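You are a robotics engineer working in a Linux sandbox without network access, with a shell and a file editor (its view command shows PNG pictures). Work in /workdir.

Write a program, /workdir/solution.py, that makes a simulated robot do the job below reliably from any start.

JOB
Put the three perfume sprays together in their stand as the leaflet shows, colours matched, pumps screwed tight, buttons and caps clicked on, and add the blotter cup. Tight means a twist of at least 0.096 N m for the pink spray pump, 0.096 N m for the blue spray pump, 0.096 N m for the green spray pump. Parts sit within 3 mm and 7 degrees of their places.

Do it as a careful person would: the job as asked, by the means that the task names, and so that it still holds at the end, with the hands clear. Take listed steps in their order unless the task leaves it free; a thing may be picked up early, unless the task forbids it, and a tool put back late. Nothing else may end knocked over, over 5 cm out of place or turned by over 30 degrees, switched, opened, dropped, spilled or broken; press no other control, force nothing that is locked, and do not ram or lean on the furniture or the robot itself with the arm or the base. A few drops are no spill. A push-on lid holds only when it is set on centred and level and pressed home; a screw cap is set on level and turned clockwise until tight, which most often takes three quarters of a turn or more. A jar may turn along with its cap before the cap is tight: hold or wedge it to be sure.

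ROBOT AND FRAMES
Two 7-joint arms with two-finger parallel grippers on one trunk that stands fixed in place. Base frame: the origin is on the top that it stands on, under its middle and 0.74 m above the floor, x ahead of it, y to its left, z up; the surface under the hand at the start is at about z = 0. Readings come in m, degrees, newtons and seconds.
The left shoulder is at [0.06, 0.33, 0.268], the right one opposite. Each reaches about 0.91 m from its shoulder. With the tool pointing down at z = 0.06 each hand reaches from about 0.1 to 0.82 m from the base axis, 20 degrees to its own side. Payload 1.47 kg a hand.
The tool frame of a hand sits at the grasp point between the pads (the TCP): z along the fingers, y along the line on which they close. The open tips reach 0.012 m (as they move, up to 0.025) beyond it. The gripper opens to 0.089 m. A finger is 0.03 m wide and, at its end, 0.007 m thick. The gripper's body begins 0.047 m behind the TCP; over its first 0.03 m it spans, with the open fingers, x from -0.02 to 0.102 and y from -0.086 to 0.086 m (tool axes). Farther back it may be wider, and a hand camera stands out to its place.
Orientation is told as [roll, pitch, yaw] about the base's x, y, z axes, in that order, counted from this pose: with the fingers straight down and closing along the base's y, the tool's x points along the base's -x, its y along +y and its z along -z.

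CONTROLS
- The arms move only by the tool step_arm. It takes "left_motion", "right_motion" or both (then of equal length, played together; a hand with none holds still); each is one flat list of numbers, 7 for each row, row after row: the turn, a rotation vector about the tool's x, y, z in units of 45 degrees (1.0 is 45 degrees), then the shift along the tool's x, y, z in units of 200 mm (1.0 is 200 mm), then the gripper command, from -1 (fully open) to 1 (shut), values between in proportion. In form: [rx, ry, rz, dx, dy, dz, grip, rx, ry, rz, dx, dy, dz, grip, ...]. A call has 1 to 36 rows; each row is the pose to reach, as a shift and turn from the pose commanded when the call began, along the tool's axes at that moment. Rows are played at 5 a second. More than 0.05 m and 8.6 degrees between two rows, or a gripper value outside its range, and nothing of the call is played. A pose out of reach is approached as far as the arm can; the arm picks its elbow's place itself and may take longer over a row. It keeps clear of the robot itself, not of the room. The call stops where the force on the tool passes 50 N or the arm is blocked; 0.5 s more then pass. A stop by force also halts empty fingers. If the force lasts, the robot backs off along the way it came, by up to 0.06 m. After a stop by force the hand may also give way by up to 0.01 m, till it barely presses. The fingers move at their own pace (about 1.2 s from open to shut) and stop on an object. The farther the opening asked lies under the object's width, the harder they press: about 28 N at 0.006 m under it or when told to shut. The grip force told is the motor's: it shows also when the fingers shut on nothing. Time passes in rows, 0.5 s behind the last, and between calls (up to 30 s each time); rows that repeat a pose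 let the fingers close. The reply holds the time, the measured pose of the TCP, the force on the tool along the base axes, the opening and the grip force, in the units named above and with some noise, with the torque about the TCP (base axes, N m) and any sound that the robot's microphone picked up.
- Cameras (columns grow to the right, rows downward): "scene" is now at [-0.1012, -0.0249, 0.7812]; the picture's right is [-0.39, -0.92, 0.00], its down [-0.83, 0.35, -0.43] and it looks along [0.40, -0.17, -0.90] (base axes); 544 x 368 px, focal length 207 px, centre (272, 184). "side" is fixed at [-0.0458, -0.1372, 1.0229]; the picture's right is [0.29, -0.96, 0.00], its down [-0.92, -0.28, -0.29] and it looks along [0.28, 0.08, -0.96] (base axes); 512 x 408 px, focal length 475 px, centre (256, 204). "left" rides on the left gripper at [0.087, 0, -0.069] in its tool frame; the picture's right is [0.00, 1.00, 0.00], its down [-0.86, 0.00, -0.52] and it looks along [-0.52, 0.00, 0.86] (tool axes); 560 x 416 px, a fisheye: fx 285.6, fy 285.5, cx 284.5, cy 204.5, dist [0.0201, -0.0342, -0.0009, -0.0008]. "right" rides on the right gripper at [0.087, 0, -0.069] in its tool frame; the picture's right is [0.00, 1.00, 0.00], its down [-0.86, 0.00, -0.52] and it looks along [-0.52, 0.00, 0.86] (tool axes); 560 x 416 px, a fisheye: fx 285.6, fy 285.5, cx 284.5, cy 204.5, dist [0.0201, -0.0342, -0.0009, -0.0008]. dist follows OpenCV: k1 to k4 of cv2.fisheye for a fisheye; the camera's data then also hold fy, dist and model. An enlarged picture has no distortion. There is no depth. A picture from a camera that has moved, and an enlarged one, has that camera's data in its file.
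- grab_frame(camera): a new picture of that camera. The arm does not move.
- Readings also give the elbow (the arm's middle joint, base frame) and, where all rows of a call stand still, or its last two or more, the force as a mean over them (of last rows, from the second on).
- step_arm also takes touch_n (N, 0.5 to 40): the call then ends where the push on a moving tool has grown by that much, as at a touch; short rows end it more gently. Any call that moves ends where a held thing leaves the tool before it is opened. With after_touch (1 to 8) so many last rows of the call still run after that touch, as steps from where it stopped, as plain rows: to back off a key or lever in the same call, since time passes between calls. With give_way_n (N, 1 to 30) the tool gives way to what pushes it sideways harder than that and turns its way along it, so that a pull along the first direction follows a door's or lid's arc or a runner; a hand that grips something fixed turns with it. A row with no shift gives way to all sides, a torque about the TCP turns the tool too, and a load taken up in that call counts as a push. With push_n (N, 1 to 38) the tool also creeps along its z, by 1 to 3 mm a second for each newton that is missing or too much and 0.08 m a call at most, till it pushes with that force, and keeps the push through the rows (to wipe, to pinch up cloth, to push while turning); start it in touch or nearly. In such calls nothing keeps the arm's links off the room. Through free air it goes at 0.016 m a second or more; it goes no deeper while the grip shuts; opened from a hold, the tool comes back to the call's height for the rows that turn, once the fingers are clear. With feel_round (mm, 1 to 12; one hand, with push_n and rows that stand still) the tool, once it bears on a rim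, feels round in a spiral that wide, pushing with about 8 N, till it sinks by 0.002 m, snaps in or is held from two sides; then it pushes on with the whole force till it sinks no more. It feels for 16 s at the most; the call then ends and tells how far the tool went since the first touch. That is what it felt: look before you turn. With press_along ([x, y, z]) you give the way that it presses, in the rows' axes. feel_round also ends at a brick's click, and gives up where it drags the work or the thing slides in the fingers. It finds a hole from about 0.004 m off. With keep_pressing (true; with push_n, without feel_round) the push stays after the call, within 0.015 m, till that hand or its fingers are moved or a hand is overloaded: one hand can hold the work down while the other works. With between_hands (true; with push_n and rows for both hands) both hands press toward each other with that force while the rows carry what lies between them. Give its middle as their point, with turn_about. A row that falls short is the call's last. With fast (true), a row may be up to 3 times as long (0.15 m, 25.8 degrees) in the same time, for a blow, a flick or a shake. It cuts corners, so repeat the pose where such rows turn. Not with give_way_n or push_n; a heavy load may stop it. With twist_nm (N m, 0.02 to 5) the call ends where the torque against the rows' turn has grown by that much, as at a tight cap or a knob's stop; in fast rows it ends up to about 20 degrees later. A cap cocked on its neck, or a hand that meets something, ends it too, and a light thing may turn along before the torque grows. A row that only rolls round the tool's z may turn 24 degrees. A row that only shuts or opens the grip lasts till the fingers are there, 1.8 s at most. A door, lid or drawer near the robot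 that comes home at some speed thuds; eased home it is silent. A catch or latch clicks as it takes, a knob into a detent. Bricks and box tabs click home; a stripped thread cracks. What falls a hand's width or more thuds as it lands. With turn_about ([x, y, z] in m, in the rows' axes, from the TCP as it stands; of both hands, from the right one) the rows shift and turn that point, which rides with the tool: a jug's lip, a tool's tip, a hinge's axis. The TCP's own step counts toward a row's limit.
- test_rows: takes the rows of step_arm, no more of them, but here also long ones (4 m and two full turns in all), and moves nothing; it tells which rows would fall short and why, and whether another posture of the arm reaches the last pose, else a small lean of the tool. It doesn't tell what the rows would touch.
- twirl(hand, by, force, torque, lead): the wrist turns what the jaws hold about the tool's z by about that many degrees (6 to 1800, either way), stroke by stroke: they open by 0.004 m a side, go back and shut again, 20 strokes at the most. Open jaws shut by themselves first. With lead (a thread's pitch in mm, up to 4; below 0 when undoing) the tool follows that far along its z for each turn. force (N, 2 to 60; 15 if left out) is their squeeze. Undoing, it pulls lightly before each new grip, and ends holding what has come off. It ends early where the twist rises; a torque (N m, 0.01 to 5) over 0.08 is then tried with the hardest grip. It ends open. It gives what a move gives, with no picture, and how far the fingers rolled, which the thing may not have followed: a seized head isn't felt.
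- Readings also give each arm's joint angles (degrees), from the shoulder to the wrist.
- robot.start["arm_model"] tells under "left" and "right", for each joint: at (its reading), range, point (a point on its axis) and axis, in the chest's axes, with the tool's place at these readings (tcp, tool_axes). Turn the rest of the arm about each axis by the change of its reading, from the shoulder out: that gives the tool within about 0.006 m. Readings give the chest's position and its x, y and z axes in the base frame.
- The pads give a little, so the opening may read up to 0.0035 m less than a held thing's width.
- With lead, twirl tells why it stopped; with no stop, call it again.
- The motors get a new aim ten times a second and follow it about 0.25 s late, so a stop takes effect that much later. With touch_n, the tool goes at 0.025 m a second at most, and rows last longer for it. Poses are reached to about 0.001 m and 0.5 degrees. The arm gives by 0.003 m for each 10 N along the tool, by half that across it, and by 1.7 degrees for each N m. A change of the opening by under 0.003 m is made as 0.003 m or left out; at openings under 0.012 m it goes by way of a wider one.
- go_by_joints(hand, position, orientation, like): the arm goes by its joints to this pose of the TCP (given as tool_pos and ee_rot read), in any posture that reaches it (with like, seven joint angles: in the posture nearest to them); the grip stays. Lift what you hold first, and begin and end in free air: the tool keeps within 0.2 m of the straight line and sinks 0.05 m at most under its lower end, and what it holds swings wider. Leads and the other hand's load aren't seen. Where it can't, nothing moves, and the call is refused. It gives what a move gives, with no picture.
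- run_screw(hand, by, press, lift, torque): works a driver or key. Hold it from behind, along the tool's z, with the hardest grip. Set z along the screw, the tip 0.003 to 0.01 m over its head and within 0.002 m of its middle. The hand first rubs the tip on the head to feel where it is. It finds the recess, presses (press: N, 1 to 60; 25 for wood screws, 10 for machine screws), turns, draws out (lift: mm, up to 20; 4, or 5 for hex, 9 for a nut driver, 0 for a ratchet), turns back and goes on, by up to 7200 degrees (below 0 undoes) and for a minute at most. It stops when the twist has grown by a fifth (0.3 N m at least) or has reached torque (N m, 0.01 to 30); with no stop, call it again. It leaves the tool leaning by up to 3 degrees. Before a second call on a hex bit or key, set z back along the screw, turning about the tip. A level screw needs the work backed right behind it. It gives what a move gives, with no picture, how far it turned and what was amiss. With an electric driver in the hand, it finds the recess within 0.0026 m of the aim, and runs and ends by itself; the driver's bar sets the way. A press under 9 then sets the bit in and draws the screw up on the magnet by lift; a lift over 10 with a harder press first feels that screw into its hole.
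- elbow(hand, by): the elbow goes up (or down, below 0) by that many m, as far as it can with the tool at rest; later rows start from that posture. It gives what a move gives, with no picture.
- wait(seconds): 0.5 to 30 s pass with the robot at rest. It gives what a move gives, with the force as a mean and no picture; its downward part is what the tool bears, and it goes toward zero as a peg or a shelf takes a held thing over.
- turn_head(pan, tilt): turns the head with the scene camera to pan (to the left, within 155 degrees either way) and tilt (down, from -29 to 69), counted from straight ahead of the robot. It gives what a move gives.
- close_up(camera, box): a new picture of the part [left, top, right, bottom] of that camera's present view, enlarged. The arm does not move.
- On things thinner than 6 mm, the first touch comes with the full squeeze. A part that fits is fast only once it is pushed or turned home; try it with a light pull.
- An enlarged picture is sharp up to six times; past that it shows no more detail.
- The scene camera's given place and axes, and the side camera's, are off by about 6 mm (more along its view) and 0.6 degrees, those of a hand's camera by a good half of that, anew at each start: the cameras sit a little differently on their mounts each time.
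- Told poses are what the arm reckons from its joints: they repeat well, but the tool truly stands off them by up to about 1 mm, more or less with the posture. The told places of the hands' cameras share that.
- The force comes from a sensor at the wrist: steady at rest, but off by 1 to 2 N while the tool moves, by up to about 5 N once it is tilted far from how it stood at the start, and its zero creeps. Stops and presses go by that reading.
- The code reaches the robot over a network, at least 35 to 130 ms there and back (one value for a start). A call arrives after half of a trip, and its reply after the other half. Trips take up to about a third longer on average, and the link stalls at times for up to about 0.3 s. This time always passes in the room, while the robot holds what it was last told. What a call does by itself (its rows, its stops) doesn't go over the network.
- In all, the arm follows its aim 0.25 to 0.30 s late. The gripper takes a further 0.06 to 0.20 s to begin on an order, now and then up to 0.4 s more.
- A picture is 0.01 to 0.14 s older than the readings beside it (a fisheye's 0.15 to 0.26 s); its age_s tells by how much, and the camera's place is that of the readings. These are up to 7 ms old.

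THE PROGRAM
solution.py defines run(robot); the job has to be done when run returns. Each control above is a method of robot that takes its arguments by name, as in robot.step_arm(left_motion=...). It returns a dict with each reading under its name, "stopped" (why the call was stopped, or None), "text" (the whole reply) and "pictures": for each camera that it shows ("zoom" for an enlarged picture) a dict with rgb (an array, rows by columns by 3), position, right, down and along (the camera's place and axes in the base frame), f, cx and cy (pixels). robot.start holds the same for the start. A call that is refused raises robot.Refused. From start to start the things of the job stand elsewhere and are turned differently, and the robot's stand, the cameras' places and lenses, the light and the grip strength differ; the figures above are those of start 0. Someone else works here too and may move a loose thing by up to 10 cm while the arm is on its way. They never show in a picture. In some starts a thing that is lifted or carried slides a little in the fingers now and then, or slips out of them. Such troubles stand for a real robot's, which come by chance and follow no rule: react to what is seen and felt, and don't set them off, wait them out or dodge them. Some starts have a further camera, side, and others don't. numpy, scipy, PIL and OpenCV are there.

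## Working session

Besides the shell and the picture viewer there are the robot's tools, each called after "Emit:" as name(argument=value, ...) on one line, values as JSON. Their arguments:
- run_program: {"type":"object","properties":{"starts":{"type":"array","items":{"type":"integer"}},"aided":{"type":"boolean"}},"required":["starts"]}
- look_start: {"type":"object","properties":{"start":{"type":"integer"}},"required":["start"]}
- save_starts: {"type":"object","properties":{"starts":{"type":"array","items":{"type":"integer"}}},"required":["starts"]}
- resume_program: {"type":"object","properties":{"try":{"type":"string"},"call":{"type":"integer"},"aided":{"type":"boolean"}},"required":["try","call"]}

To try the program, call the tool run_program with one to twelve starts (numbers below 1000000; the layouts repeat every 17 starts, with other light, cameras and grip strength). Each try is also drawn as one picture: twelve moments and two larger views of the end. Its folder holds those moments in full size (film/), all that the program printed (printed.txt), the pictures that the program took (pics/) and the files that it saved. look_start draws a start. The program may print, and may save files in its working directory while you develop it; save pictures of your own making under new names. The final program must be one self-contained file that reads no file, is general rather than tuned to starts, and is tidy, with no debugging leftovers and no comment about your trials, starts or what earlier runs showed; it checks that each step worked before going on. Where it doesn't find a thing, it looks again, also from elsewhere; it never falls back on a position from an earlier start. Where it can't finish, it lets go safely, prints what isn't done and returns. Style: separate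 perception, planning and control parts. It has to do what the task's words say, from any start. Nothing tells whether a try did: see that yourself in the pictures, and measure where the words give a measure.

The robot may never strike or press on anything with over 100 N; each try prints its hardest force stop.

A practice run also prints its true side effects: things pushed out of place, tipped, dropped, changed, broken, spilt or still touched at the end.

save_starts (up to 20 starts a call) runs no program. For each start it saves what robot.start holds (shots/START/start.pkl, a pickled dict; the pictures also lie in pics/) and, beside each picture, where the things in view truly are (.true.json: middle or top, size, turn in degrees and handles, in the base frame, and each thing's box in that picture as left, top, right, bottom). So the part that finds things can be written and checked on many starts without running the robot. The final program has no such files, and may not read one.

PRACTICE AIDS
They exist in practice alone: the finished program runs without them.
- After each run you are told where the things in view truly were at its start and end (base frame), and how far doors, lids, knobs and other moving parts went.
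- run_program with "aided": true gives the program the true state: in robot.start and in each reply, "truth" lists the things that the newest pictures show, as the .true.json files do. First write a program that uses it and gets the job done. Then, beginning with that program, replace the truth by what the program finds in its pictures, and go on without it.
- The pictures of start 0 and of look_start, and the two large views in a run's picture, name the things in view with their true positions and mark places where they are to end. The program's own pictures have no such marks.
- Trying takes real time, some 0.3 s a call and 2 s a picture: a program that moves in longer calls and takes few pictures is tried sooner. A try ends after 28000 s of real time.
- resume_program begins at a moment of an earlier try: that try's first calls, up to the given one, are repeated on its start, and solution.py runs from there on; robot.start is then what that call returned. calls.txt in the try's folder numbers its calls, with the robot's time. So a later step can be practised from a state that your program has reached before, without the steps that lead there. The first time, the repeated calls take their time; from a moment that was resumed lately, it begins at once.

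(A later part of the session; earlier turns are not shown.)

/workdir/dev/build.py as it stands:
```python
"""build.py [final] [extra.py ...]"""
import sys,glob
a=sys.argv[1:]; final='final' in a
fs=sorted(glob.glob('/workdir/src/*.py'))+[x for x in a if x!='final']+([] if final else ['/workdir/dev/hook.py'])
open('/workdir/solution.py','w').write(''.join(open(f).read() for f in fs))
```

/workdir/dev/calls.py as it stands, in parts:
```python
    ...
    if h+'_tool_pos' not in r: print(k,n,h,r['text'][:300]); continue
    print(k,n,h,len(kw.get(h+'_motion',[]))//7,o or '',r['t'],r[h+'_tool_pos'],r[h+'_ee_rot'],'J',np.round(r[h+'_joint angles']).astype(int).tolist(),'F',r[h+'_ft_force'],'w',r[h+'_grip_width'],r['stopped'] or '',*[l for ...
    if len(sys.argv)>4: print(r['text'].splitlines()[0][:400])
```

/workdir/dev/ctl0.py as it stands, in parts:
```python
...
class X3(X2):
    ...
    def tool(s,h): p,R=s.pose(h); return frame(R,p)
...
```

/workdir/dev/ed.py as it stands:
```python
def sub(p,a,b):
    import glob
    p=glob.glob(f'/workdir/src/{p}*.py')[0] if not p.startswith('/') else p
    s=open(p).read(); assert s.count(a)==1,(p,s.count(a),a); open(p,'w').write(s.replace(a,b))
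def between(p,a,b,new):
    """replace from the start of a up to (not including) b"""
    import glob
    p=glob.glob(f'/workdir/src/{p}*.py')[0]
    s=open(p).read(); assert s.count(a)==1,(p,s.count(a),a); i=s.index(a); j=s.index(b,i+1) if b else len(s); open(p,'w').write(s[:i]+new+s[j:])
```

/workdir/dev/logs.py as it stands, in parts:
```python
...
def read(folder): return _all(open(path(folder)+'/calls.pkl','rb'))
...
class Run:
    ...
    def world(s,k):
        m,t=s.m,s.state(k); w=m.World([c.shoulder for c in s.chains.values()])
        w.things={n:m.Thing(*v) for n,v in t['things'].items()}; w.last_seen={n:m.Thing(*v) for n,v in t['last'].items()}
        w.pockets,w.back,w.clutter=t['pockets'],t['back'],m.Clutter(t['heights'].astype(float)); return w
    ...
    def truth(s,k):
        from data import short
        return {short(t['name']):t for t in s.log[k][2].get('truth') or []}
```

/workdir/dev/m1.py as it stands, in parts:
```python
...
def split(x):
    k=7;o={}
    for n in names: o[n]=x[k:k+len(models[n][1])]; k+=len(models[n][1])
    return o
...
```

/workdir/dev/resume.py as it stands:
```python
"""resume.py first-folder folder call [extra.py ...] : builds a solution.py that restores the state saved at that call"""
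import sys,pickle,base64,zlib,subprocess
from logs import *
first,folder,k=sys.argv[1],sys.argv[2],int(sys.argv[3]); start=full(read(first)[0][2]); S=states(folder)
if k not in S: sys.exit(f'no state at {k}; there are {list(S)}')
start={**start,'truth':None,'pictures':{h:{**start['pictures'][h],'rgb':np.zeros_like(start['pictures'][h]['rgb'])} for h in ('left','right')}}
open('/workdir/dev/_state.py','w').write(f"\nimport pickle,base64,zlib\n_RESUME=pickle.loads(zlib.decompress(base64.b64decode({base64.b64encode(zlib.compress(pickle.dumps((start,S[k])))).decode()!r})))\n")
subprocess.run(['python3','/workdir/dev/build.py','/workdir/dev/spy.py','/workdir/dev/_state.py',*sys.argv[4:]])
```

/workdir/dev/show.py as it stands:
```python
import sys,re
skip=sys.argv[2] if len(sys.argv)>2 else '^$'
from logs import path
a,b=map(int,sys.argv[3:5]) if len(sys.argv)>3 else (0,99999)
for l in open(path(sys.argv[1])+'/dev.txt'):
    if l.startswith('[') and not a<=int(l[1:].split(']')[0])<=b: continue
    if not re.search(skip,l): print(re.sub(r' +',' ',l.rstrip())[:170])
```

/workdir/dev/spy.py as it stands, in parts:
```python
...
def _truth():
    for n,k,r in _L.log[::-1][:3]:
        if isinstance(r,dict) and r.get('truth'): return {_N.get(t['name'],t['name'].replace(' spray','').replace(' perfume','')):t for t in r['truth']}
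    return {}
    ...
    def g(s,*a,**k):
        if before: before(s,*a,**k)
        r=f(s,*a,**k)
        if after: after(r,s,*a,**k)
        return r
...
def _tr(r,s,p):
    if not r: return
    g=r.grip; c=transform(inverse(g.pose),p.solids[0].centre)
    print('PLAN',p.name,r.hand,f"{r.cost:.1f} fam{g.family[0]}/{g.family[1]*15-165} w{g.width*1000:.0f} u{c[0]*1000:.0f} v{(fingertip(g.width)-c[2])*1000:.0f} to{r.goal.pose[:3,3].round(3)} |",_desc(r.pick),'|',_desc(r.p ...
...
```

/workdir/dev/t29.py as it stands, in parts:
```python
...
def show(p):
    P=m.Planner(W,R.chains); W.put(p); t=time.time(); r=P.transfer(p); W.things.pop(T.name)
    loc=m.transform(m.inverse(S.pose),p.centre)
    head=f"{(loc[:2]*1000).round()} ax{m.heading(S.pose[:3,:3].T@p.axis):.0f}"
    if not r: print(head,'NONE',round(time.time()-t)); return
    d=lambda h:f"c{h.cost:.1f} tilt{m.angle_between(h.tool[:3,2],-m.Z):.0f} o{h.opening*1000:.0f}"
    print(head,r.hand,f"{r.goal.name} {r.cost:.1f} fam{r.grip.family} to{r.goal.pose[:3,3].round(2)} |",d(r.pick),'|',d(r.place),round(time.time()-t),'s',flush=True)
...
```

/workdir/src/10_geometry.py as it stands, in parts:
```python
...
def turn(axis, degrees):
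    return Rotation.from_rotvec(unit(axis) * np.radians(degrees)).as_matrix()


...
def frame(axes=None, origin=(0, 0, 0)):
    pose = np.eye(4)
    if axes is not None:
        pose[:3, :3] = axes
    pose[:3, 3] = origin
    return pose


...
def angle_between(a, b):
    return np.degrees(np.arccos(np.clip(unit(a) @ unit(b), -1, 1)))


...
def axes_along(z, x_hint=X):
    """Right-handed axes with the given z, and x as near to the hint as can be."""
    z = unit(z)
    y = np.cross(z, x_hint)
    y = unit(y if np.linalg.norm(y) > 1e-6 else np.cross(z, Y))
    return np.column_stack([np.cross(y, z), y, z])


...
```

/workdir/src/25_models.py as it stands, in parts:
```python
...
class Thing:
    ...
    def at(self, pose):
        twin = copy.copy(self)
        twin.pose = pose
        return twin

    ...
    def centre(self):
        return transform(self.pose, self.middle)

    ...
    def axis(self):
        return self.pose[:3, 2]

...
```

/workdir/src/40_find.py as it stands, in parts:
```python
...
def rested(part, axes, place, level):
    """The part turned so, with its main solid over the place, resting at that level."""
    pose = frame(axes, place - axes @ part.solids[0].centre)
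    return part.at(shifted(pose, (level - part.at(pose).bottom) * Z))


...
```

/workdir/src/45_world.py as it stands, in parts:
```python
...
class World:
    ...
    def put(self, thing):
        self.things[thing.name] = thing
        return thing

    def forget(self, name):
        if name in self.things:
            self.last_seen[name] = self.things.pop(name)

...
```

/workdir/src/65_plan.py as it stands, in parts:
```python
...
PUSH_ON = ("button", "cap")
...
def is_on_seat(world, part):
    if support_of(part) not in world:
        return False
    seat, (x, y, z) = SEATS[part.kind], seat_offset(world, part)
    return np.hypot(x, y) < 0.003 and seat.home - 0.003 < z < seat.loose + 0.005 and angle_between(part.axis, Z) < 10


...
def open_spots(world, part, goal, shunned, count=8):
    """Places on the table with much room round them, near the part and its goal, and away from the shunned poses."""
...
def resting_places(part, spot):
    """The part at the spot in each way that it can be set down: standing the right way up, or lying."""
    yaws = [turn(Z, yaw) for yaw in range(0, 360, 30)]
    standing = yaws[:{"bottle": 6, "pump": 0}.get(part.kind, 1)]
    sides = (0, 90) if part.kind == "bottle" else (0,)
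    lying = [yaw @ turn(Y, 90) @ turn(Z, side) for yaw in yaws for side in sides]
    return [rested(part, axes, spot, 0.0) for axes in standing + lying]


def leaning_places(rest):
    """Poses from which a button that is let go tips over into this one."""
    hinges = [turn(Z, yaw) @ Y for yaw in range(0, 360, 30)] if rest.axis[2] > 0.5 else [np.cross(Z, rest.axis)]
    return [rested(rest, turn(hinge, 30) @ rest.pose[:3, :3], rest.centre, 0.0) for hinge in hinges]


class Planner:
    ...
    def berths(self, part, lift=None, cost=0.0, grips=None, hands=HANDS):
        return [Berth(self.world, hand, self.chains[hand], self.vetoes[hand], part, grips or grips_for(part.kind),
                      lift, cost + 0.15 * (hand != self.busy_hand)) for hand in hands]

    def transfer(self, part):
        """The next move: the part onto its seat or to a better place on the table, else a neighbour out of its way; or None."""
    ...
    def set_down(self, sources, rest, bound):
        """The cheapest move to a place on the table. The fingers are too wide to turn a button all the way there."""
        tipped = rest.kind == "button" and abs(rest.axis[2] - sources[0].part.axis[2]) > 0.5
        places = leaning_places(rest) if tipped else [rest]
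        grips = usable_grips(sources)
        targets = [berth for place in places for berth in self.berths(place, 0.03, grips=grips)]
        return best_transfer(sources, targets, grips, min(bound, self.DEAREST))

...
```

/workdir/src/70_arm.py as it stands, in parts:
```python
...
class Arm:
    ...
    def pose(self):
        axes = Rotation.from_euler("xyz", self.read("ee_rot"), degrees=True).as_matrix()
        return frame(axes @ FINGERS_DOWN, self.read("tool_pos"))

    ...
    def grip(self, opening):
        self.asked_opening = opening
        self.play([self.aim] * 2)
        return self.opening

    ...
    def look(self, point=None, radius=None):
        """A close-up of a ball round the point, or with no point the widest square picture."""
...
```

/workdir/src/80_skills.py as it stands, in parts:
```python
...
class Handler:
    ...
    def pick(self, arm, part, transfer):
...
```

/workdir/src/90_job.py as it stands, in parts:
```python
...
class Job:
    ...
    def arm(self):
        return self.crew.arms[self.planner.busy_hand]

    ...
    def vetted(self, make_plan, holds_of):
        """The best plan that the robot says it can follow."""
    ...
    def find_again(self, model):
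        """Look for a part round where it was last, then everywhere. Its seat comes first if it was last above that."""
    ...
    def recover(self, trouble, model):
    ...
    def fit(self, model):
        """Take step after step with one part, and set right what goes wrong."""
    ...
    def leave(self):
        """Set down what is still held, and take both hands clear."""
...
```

```bash
cd /workdir && export PYTHONPATH=dev:$PYTHONPATH OMP_NUM_THREADS=1; python3 dev/show.py 042_start34 'meas|feel|hold w[0-9.]* truth' 840 950 | cut -c1-170; python3 - <<'E'
from logs import *
R=Run('045_start24','042_start24'); m=R.m
for k in (13,14,15,78,79,80):
    n,kw,r=R.log[k]; t=R.truth(k).get('green pump'); print(k,n,r.get('t'),r.get('right_tool_pos'),r.get('right_grip_width'),(r.get('stopped') or '')[:100],t and (t['centre'],t.get('tilt')))
R=Run('042_start24'); W=R.world(382); P=m.Planner(W,R.chains)
for name in ('pink cap','pink button'):
    part=W[name]; src=P.berths(part); spot=m.open_spots(W,part,part.centre,[])[0]; print(spot)
    for r in m.resting_places(part,spot)[1:7]:
        t=P.set_down(src,r,16); print(name,r.axis.round(1),t and (round(t.cost,1),t.grip.family))
E
```

```text
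[840] REFOUND green cap [ 0.371 -0.006 0.014] [-0. 0. -1.] ([0.376, 0.002, 0.02], 172)
[840] PLAN green cap right 8.8 lean150 w24 u-6 v2 to[0.363 0.343 0.012] | c1.2 tilt30 cam75 o38 e1 l1 | c2.0 tilt60 cam30 o38 e1 l1 t None
[851] hold w23.9 truth-belief [0.3,-0.5,0.5] tilt 180 vs 180
[853] hold w23.9 truth-belief [0.3,-0.4,0.0] tilt 180 vs 180
[857] hold w23.2 truth-belief [0.1,-1.1,0.8] tilt 90 vs 90
[861] PLAN green cap left 1.0 lean90 w24 u0 v5 to[0.382 0.362 0.012] | c0.4 tilt15 cam30 o38 e1 l1 | c0.4 tilt15 cam-120 o38 e1 l1 t 1418.9
[879] hold w23.9 truth-belief [-0.4,-0.2,0.0] tilt 89 vs 90
[881] hold w23.9 truth-belief [0.3,-0.7,0.1] tilt 89 vs 90
[885] hold w23.9 truth-belief [0.9,-0.0,-0.8] tilt 89 vs 90
[889] PLAN green cap right 4.2 lean-45 w24 u-3 v2 to[ 0.263 -0.07 0.077] | c0.7 tilt45 cam60 o38 e1 l1 | c2.0 tilt45 cam14 o38 e1 l1 t 1481.3
[908] hold w23.9 truth-belief [0.1,-0.9,-0.0] tilt 89 vs 90
[910] hold w23.9 truth-belief [0.4,-0.8,-0.0] tilt 89 vs 90
[917] hold w23.9 truth-belief [-1.1,-0.4,-0.2] tilt 2 vs 0
[917] AIM error [-0.7,0.1]
[925] push 42.0 22.7 over floor 0.2 snap
[928] insp green cap 0.90 0.90 0.90 [0.0,-0.0,0.7] err [0.5,-0.4,-0.1]
[928] PLAN cup left 0.8 lean-15 w34 u3 v-0 to[ 0.262 -0.133 0.012] | c0.4 tilt15 cam-0 o48 e1 l1 | c0.4 tilt15 cam-61 o48 e1 l1 t None
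[946] hold w33.7 truth-belief [0.4,0.2,0.5] tilt 0 vs 0
[948] hold w33.7 truth-belief [0.6,0.0,-0.2] tilt 1 vs 1
13 close_up None None None  ([0.396, -0.04, 0.072], 90)
14 test_rows None None None  ([0.396, -0.04, 0.072], 91)
15 step_arm 561.4 [0.4504, 0.286, 0.0843] 0.0103 stopped in row 16 (right hand): the held thing left the tool; the commanded pose is now the measured ([0.484, 0.064, 0.012], 89)
78 close_up None None None  ([0.484, 0.064, 0.072], 90)
79 test_rows None None None  ([0.484, 0.064, 0.072], 90)
80 step_arm 664.5 [0.4873, 0.1869, 0.0907] 0.0 stopped in row 20 (right hand): the held thing left the tool; the commanded pose is now the measured ([0.549, 0.193, 0.011], 87)
[2.00000000e-01 1.11022302e-16 0.00000000e+00]
pink cap [1. 0. 0.] None
pink cap [0.9 0.5 0. ] None
pink cap [0.5 0.9 0. ] None
pink cap [0. 1. 0.] None
pink cap [-0.5  0.9  0. ] None
pink cap [-0.9  0.5  0. ] None
[0.45 0.25 0.  ]
pink button [1. 0. 0.] None
pink button [0.9 0.5 0. ] None
pink button [0.5 0.9 0. ] None
pink button [0. 1. 0.] None
pink button [-0.5  0.9  0. ] None
pink button [-0.9  0.5  0. ] None
```

```bash
cd /workdir && export PYTHONPATH=dev:$PYTHONPATH OMP_NUM_THREADS=1; python3 - <<'E'
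from logs import *
import time
R=Run('042_start24'); m=R.m; W=R.world(382); P=m.Planner(W,R.chains)
b=W['pink button']
d=lambda h:f"c{h.cost:.1f} tilt{m.angle_between(h.tool[:3,2],-m.Z):.0f} o{h.opening*1000:.0f}"
for nm,ax in (('down',m.turn(m.X,180)),('lying',m.turn(m.X,90))):
    p=W.put(m.rested(b,ax,b.centre,0.0))
    for i in range(3):
        t=time.time(); r=P.transfer(p)
        if not r: print(nm,'NONE'); break
        print(nm,r.hand,round(r.cost,1),r.grip.family,r.goal.centre.round(3),r.goal.axis.round(2),d(r.pick),d(r.place),round(time.time()-t))
        if m.is_on_seat(W,r.goal): break
        a=r.goal.axis; p=W.put(m.rested(b,np.eye(3) if a[2]>.7 else m.axes_along(a*(1,1,0)),r.goal.centre,0.0)); P.set_downs[p.name]+=1
    P.set_downs.clear()
p=W.put(b); src=P.berths(p); spot=m.open_spots(W,p,p.centre,[])[0]
for r in m.resting_places(p,spot)[1:3]: print([x.axis.round(2) for x in m.leaning_places(r)])
E
```

```text
down right 3.6 (0, 23) [0.45  0.25  0.009] [ 0.87  0.   -0.5 ] c0.2 tilt0 o27 c1.7 tilt60 o27 14
down right 6.4 (0, 17) [ 0.325 -0.002  0.091] [0. 0. 1.] c0.6 tilt0 o27 c4.1 tilt90 o27 1
lying right 6.7 (0, 17) [ 0.325 -0.002  0.091] [0. 0. 1.] c0.9 tilt0 o27 c4.1 tilt90 o27 10
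[array([ 0.87,  0.  , -0.5 ])]
[array([ 0.75,  0.43, -0.5 ])]
```

```bash
cd /workdir && export PYTHONPATH=dev:$PYTHONPATH OMP_NUM_THREADS=1; cat > dev/e18.py <<'E'

def experiment(job):
    W,P,H=job.world,job.planner,job.handler; ALL=grips_for; TA=true_attitude
    def move(name,site,flip,upright=False):
        global grips_for,true_attitude
        part=W[name] if name in W else job.find_again(Thing(*name.split()[::-1]))
        if flip:
            c=part.solids[0].centre; part=W.put(part.at(part.pose@frame(turn(X,180),2*c))); true_attitude=lambda p,*a:p
        grips_for=lambda kind:[g for g in ALL(kind) if g.family[0]==site]
        def plan():
            src=P.berths(part); spot=np.array([0.43,0.27,0]) if 'cap' in name else np.array([0.38,0.19,0])
            moves=[P.set_down(src,r,16) for r in (resting_places(part,spot)[:1] if upright else resting_places(part,spot)[1::2])]
            return min([m for m in moves if m],key=lambda m:m.cost,default=None)
        try:
            t=job.vetted(plan,lambda p:[p.pick,p.place]); _tr(t,P,part); job.grip=t.grip
            H.pick(job.arm,part,t); H.set_down(job.arm,t.goal,t.place); job.arm.look(t.goal.centre,0.06)
            tr=_truth().get(name); print('RESULT',name,site,t.goal.centre.round(3),t.goal.axis.round(1),tr and (tr['centre'],tr.get('tilt')))
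            if flip: W.forget(name)
        except Trouble as t: grips_for,true_attitude=ALL,TA; job.recover(t,part)
        grips_for,true_attitude=ALL,TA
    try:
        move('pink button',0,True); move('pink button',1,False); move('pink button',0,True,True)
        job.fit(Thing('button','pink'))
        move('pink cap',0,True); move('pink cap',1,False)
        job.fit(Thing('cap','pink'))
    except Trouble as t: print('Stopped',t)
    finally: job.leave(); print('done',sorted(job.done))
E
python3 dev/resume.py 042_start24 042_start24 382 dev/e18.py
```

```text
(no output)
```

Emit:
resume_program(try="042_start24", call=382, aided=true)

```text
start 24: the program ran to its end; ended at 1262 s after 442 calls; force stops 0; side effects: none; picture: runs/046_start24/film.png
truly, at the start (base frame, m): marble perfume stand middle [0.325, -0.095, 0.014], turned -90.0 degrees; pink perfume bottle middle [0.363, 0.089, 0.031], turned -7.0 degrees; blue perfume bottle middle [0.481, 0.133, 0.031], turned 143.0 degrees; green perfume bottle middle [0.408, -0.186, 0.031], turned 47.0 degrees; blotter cup middle [0.143, -0.128, 0.042], turned -88.0 degrees; pink spray pump middle [0.172, -0.331, 0.012], turned 147.0 degrees; pink spray button middle [0.368, 0.146, 0.007], turned -115.0 degrees; pink spray cap middle [0.175, -0.043, 0.014], turned -84.0 degrees; blue spray pump middle [0.245, -0.103, 0.012], turned -25.0 degrees; blue spray button middle [0.401, -0.132, 0.007], turned 96.0 degrees; blue spray cap middle [0.282, 0.194, 0.014], turned 175.0 degrees; green spray pump middle [0.396, -0.04, 0.012], turned -59.0 degrees; green spray button middle [0.313, 0.061, 0.007], turned -57.0 degrees; green spray cap middle [0.464, 0.031, 0.014], turned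 -176.0 degrees; pump holder middle [0.32, -0.29, 0.025], turned -90.0 degrees; perfume spray leaflet middle [0.614, -0.128, 0.133], turned -90.0 degrees
truly, at the end (base frame, m): marble perfume stand middle [0.325, -0.095, 0.014], turned -90.0 degrees; pink perfume bottle middle [0.325, -0.002, 0.043], turned -90.0 degrees; blue perfume bottle middle [0.325, -0.064, 0.043], turned 90.0 degrees; green perfume bottle middle [0.325, -0.126, 0.043], turned 90.0 degrees; blotter cup middle [0.143, -0.128, 0.042], turned -88.0 degrees; pink spray pump middle [0.325, -0.002, 0.062], turned 30.0 degrees; pink spray button middle [0.325, -0.002, 0.092], turned -133.0 degrees; pink spray cap middle [0.325, -0.002, 0.091], turned -53.0 degrees; blue spray pump middle [0.245, -0.103, 0.012], turned -25.0 degrees; blue spray button middle [0.401, -0.132, 0.007], turned 96.0 degrees; blue spray cap middle [0.282, 0.194, 0.014], turned 175.0 degrees; green spray pump middle [0.396, -0.04, 0.012], turned -59.0 degrees; green spray button middle [0.313, 0.061, 0.007], turned -57.0 degrees; green spray cap middle [0.464, 0.031, 0.014], turned -176.0 degrees; stepped side middle [0.215, 0.67, 0.083], turned -90.0 degrees; stepped side middle [0.215, 0.625, 0.083], turned -90.0 degrees
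```

```bash
cd /workdir && export PYTHONPATH=dev:$PYTHONPATH; python3 dev/show.py 046_start24 'meas|feel|hold w[0-9.]* truth' | grep -v "] hold w[0-9.]* truth" | cut -c1-170
```

```text
[2] PLAN pink button right 4.3 fam0/-120 w13 u-12 v3 to[0.383 0.195 0.012] | c2.5 tilt60 cam0 o27 e1 l1 | c0.0 tilt0 cam60 o27 e1 l1 t None
[25] RESULT pink button 0 [0.38 0.19 0.009] [-0.4 -0.7 -0.5] ([0.382, 0.194, 0.006], 90)
[69] REFOUND pink button [0.382 0.194 0.006] [-0.49 -0.87 -0. ] ([0.382, 0.194, 0.006], 90)
[71] PLAN pink button right 1.9 fam1/-150 w13 u0 v5 to[0.377 0.196 0.006] | c0.1 tilt0 cam-29 o27 e1 l1 | c0.0 tilt0 cam30 o27 e1 l1 t None
[91] RESULT pink button 1 [0.38 0.19 0.007] [ 0.5 -0.9 0. ] ([0.38, 0.191, 0.006], 90)
[134] REFOUND pink button [0.381 0.19 0.006] [ 0.5 -0.87 0. ] ([0.38, 0.191, 0.006], 90)
[134] Trouble: no safe way to do the next step was found.
[135] UNWIND right t: 753.8
[179] REFOUND pink button [0.381 0.19 0.006] [ 0.5 -0.87 0. ] ([0.38, 0.191, 0.006], 90)
[179] PLAN pink button right 5.9 fam0/90 w13 u-12 v5 to[ 0.325 -0.002 0.085] | c0.2 tilt0 cam-60 o27 e1 l1 | c4.0 tilt90 cam73 o27 e1 l1 t None
[181] VETO [False, True] row 33: the arm would meet the robot's body; short by 0.012 m and 0.0
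[181] UNWIND right right hand would fall short: row 33 (row 33: the arm would meet the robot's body; short by 0.012 m and 0.0 degrees; anot
[186] VETO [False, True] row 33: the arm would meet the robot's body; short by 0.013 m and 0.0
[186] PLAN pink button right 3.4 fam0/90 w13 u-12 v5 to[0.447 0.25 0.003] | c0.2 tilt0 cam-60 o27 e1 l1 | c1.5 tilt60 cam-0 o27 e1 l1 t None
[196] Trouble: the pink button lies another way round than it seemed to.
[197] PLAN pink button right 3.3 fam0/90 w13 u-12 v5 to[0.447 0.25 0.003] | c0.0 tilt0 cam120 o27 e1 l1 | c1.5 tilt60 cam-0 o27 e1 l1 t 872.2
[265] REFOUND pink button [0.444 0.248 0.006] [-0. 0. 1.] ([0.444, 0.248, 0.007], 0)
[265] PLAN pink button right 1.7 fam0/0 w13 u0 v5 to[ 0.325 -0.002 0.085] | c0.3 tilt0 cam60 o27 e1 l1 | c0.4 tilt0 cam45 o27 e1 l1 t None
[284] AIM error [-0.9,0.1]
[294] push 10.0 10.2 over floor 1.1
[302] push 42.0 18.7 over floor 0.7 snap
[305] insp pink button 1.00 1.00 1.00 [0.0,-0.0,0.5] err [-0.2,-0.4,-0.1]
[307] VETO [False, True] row 33: the arm would meet the other arm; short by 0.011 m and 0.0 deg
[307] UNWIND right right hand would fall short: row 33 (row 33: the arm would meet the other arm; short by 0.011 m and 0.0 degrees; another
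[313] VETO [False, True] row 33: the arm would meet the other arm; short by 0.012 m and 0.0 deg
[313] Trouble: no safe way to do the next step was found.
[314] UNWIND right t: 1059.3
[355] REFOUND pink cap [ 0.175 -0.043 0.013] [-0. 0. 1.] ([0.175, -0.043, 0.014], 0)
[355] Trouble: no safe way to do the next step was found.
[356] UNWIND right t: 1122.5
[399] REFOUND pink cap [ 0.175 -0.043 0.013] [-0. 0. 1.] ([0.175, -0.043, 0.014], 0)
[399] PLAN pink cap left 0.8 fam0/0 w24 u0 v9 to[ 0.325 -0.002 0.077] | c0.2 tilt0 cam-75 o38 e1 l1 | c0.3 tilt0 cam-45 o38 e1 l1 t None
[425] AIM error [-0.1,-0.0]
[434] push 42.0 22.8 over floor 1.1 snap
[437] insp pink cap 1.00 1.00 1.00 [0.0,-0.0,-0.0] err [-0.6,-0.0,-0.8]
[442] done ['blue bottle', 'green bottle', 'pink bottle', 'pink button', 'pink cap', 'pink pump']
[442] real s 616 cpu 62 MB 558 {'test_rows': 40, 'step_arm': 392, 'close_up': 77, 'go_by_joints': 45}
```

```bash
cd /workdir; export PYTHONPATH=dev:$PYTHONPATH OMP_NUM_THREADS=1
python3 - <<'E'
from ed import *
sub('65','''    """The part at the spot in each way that it can be set down: standing the right way up, or lying."""
''','''    """The part at the spot in each way that it can be set down: standing, lying, or on its head."""
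''')
sub('65','''    return [rested(part, axes, spot, 0.0) for axes in standing + lying]
''','''    return [rested(part, axes, spot, 0.0) for axes in standing + lying + [turn(X, 180)] * (part.kind in PUSH_ON)]
''')
from logs import *
import re
for f,ks in (('042_start28',range(364,371)),('042_start29',range(526,537)),('042_start34',range(449,456))):
    L=read(f); print(f)
    for k in ks:
        n,kw,r=L[k]
        h=[x for x in ('left','right') if x+'_motion' in kw or kw.get('hand')==x]
        if not h or not isinstance(r,dict): continue
        h=h[0]; odd=[l for l in r['text'].splitlines() if 'reach' in l or 'short' in l]
        print(' ',k,n,h,r.get(h+'_tool_pos'),r.get(h+'_ee_rot'),np.round(r.get(h+'_joint angles',[])).tolist(),re.sub(r'row [\d, ]+\(','(',' '.join(odd))[-150:])
E
python3 dev/show.py 042_start29 'meas|feel|hold w[0-9.]* truth' 500 545 | cut -c1-170
```

```text
042_start28
  364 test_rows left None None [] left hand would fall short: (row 19: the arm is stretched; short by 0.01 m and 1.0 degrees; another posture of the arm reaches the last pose)
  365 test_rows left None None [] every row is in reach
  366 test_rows left None None [] every row is in reach
  367 test_rows left None None [] every row is in reach
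  368 step_arm left [0.4686, -0.117, 0.2453] [9.8, 9.0, 137.8] [26.0, 20.0, 22.0, 93.0, 2.0, 59.0, 2.0] 
  369 step_arm left [0.2244, -0.4069, 0.0658] [15.5, 14.6, 114.3] [60.0, 61.0, 25.0, 62.0, -10.0, 44.0, 9.0] 
  370 step_arm left [0.2243, -0.4067, 0.1055] [15.5, 14.6, 114.3] [60.0, 57.0, 25.0, 61.0, -10.0, 48.0, 9.0] 
042_start29
  527 step_arm left [0.3464, -0.0632, 0.13] [-0.4, 75.0, -160.7] [60.0, 30.0, 24.0, 119.0, -79.0, 93.0, 150.0] 
  528 step_arm left [0.346, -0.0641, 0.0899] [-0.4, 75.0, -160.7] [62.0, 36.0, 22.0, 117.0, -81.0, 92.0, 154.0] 
  529 step_arm left [0.346, -0.0641, 0.0898] [-0.4, 75.0, -160.7] [62.0, 36.0, 22.0, 117.0, -81.0, 93.0, 154.0] 
  530 step_arm left [0.2912, -0.0838, 0.1056] [-0.4, 75.0, -160.6] [67.0, 37.0, 25.0, 114.0, -75.0, 98.0, 153.0] 
  532 test_rows left None None [] t hand would fall short: (row 2: the arm would meet the other arm; short by 0.186 m and 0.0 degrees; another posture of the arm reaches the last pose)
  533 step_arm left [0.2912, -0.0834, 0.1748] [-0.6, 74.9, -160.9] [66.0, 27.0, 27.0, 116.0, -73.0, 99.0, 146.0] left hand out of reach, approached as far as the arm can: (row 2: the arm would meet the other arm; short by 0.003 m and 0.0 degrees)
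  534 step_arm left [0.2675, -0.0166, 0.1932] [-6.0, 81.5, -166.1] [67.0, 19.0, 29.0, 129.0, -70.0, 103.0, 150.0] 
  535 step_arm left [0.2677, -0.016, 0.2331] [-6.0, 81.5, -166.1] [66.0, 13.0, 30.0, 129.0, -69.0, 103.0, 145.0] 
  536 test_rows left None None [] every row is in reach
042_start34
  449 test_rows left None None [] left hand would fall short: (row 31: the arm is stretched; short by 0.017 m and 10.0 degrees; another posture of the arm reaches the last pose)
  450 test_rows left None None [] every row is in reach
  451 test_rows left None None [] every row is in reach
  452 test_rows left None None [] every row is in reach
  453 step_arm left [0.4047, -0.0983, 0.2592] [-3.0, -13.7, -157.1] [24.0, 23.0, 28.0, 84.0, 2.0, 82.0, 73.0] 
  454 step_arm left [0.2197, -0.29, 0.0892] [-15.5, -14.5, -142.8] [56.0, 55.0, 24.0, 62.0, -1.0, 76.0, 108.0] 
  455 step_arm left [0.219, -0.2902, 0.1291] [-15.5, -14.5, -142.8] [56.0, 53.0, 25.0, 59.0, -1.0, 81.0, 109.0] 
[505] VETO [False, True] row 33: the arm would meet the robot's body; short by 0.017 m and 0.0
[505] PLAN green pump left 4.6 lean75 w24 u-9 v5 to[ 0.362 -0.057 0.07 ] | c0.2 tilt15 cam-90 o38 e1 l1 | c3.3 tilt75 cam20 o38 e1 l1 t None
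[517] hold w24.0 truth-belief [1.5,0.7,-1.1] tilt 87 vs 90
[519] hold w24.0 truth-belief [1.2,0.2,-0.9] tilt 87 vs 90
[526] hold w24.0 truth-belief [0.1,-0.1,0.7] tilt 3 vs 0
[526] AIM error [-0.0,-0.3]
[531] insp green pump 0.96 0.97 0.97 [-0.0,-0.0,7.0] err [0.0,0.7,0.4]
[531] VISIT green pump left c0.2 tilt0 cam-55 o38 e1 l1
[532] VETO [True] row 2: the arm would meet the other arm; short by 0.186 m and 0.0 degr
[532] UNWIND left left hand would fall short: row 2, 3, 4, 5, 6, 7, 8, 9 (row 2: the arm would meet the other arm; short by 0.186 m and 0.
[534] Trouble: the left arm fell short of a pose (no stop was told).
[535] VISIT green pump left c0.2 tilt0 cam-55 o38 e1 l1
[540] insp green pump 0.93 0.99 0.99 [0.0,-0.0,5.0] err [0.0,0.7,-1.6]
```

```bash
cd /workdir && wc -l src/*.py && ls runs | tail -5 && python3 dev/build.py dev/spy.py && wc -l solution.py
```

```text
    14 src/00_head.py
    93 src/10_geometry.py
    55 src/20_solids.py
   130 src/25_models.py
   168 src/30_view.py
   217 src/35_fit.py
   216 src/40_find.py
    93 src/45_world.py
    75 src/50_kinematics.py
    83 src/55_route.py
   215 src/60_grasp.py
   178 src/65_plan.py
   195 src/70_arm.py
   153 src/75_crew.py
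   230 src/80_skills.py
   215 src/90_job.py
  2330 total
042_start34
043_start24
044_start24
045_start24
046_start24
2458 solution.py
```

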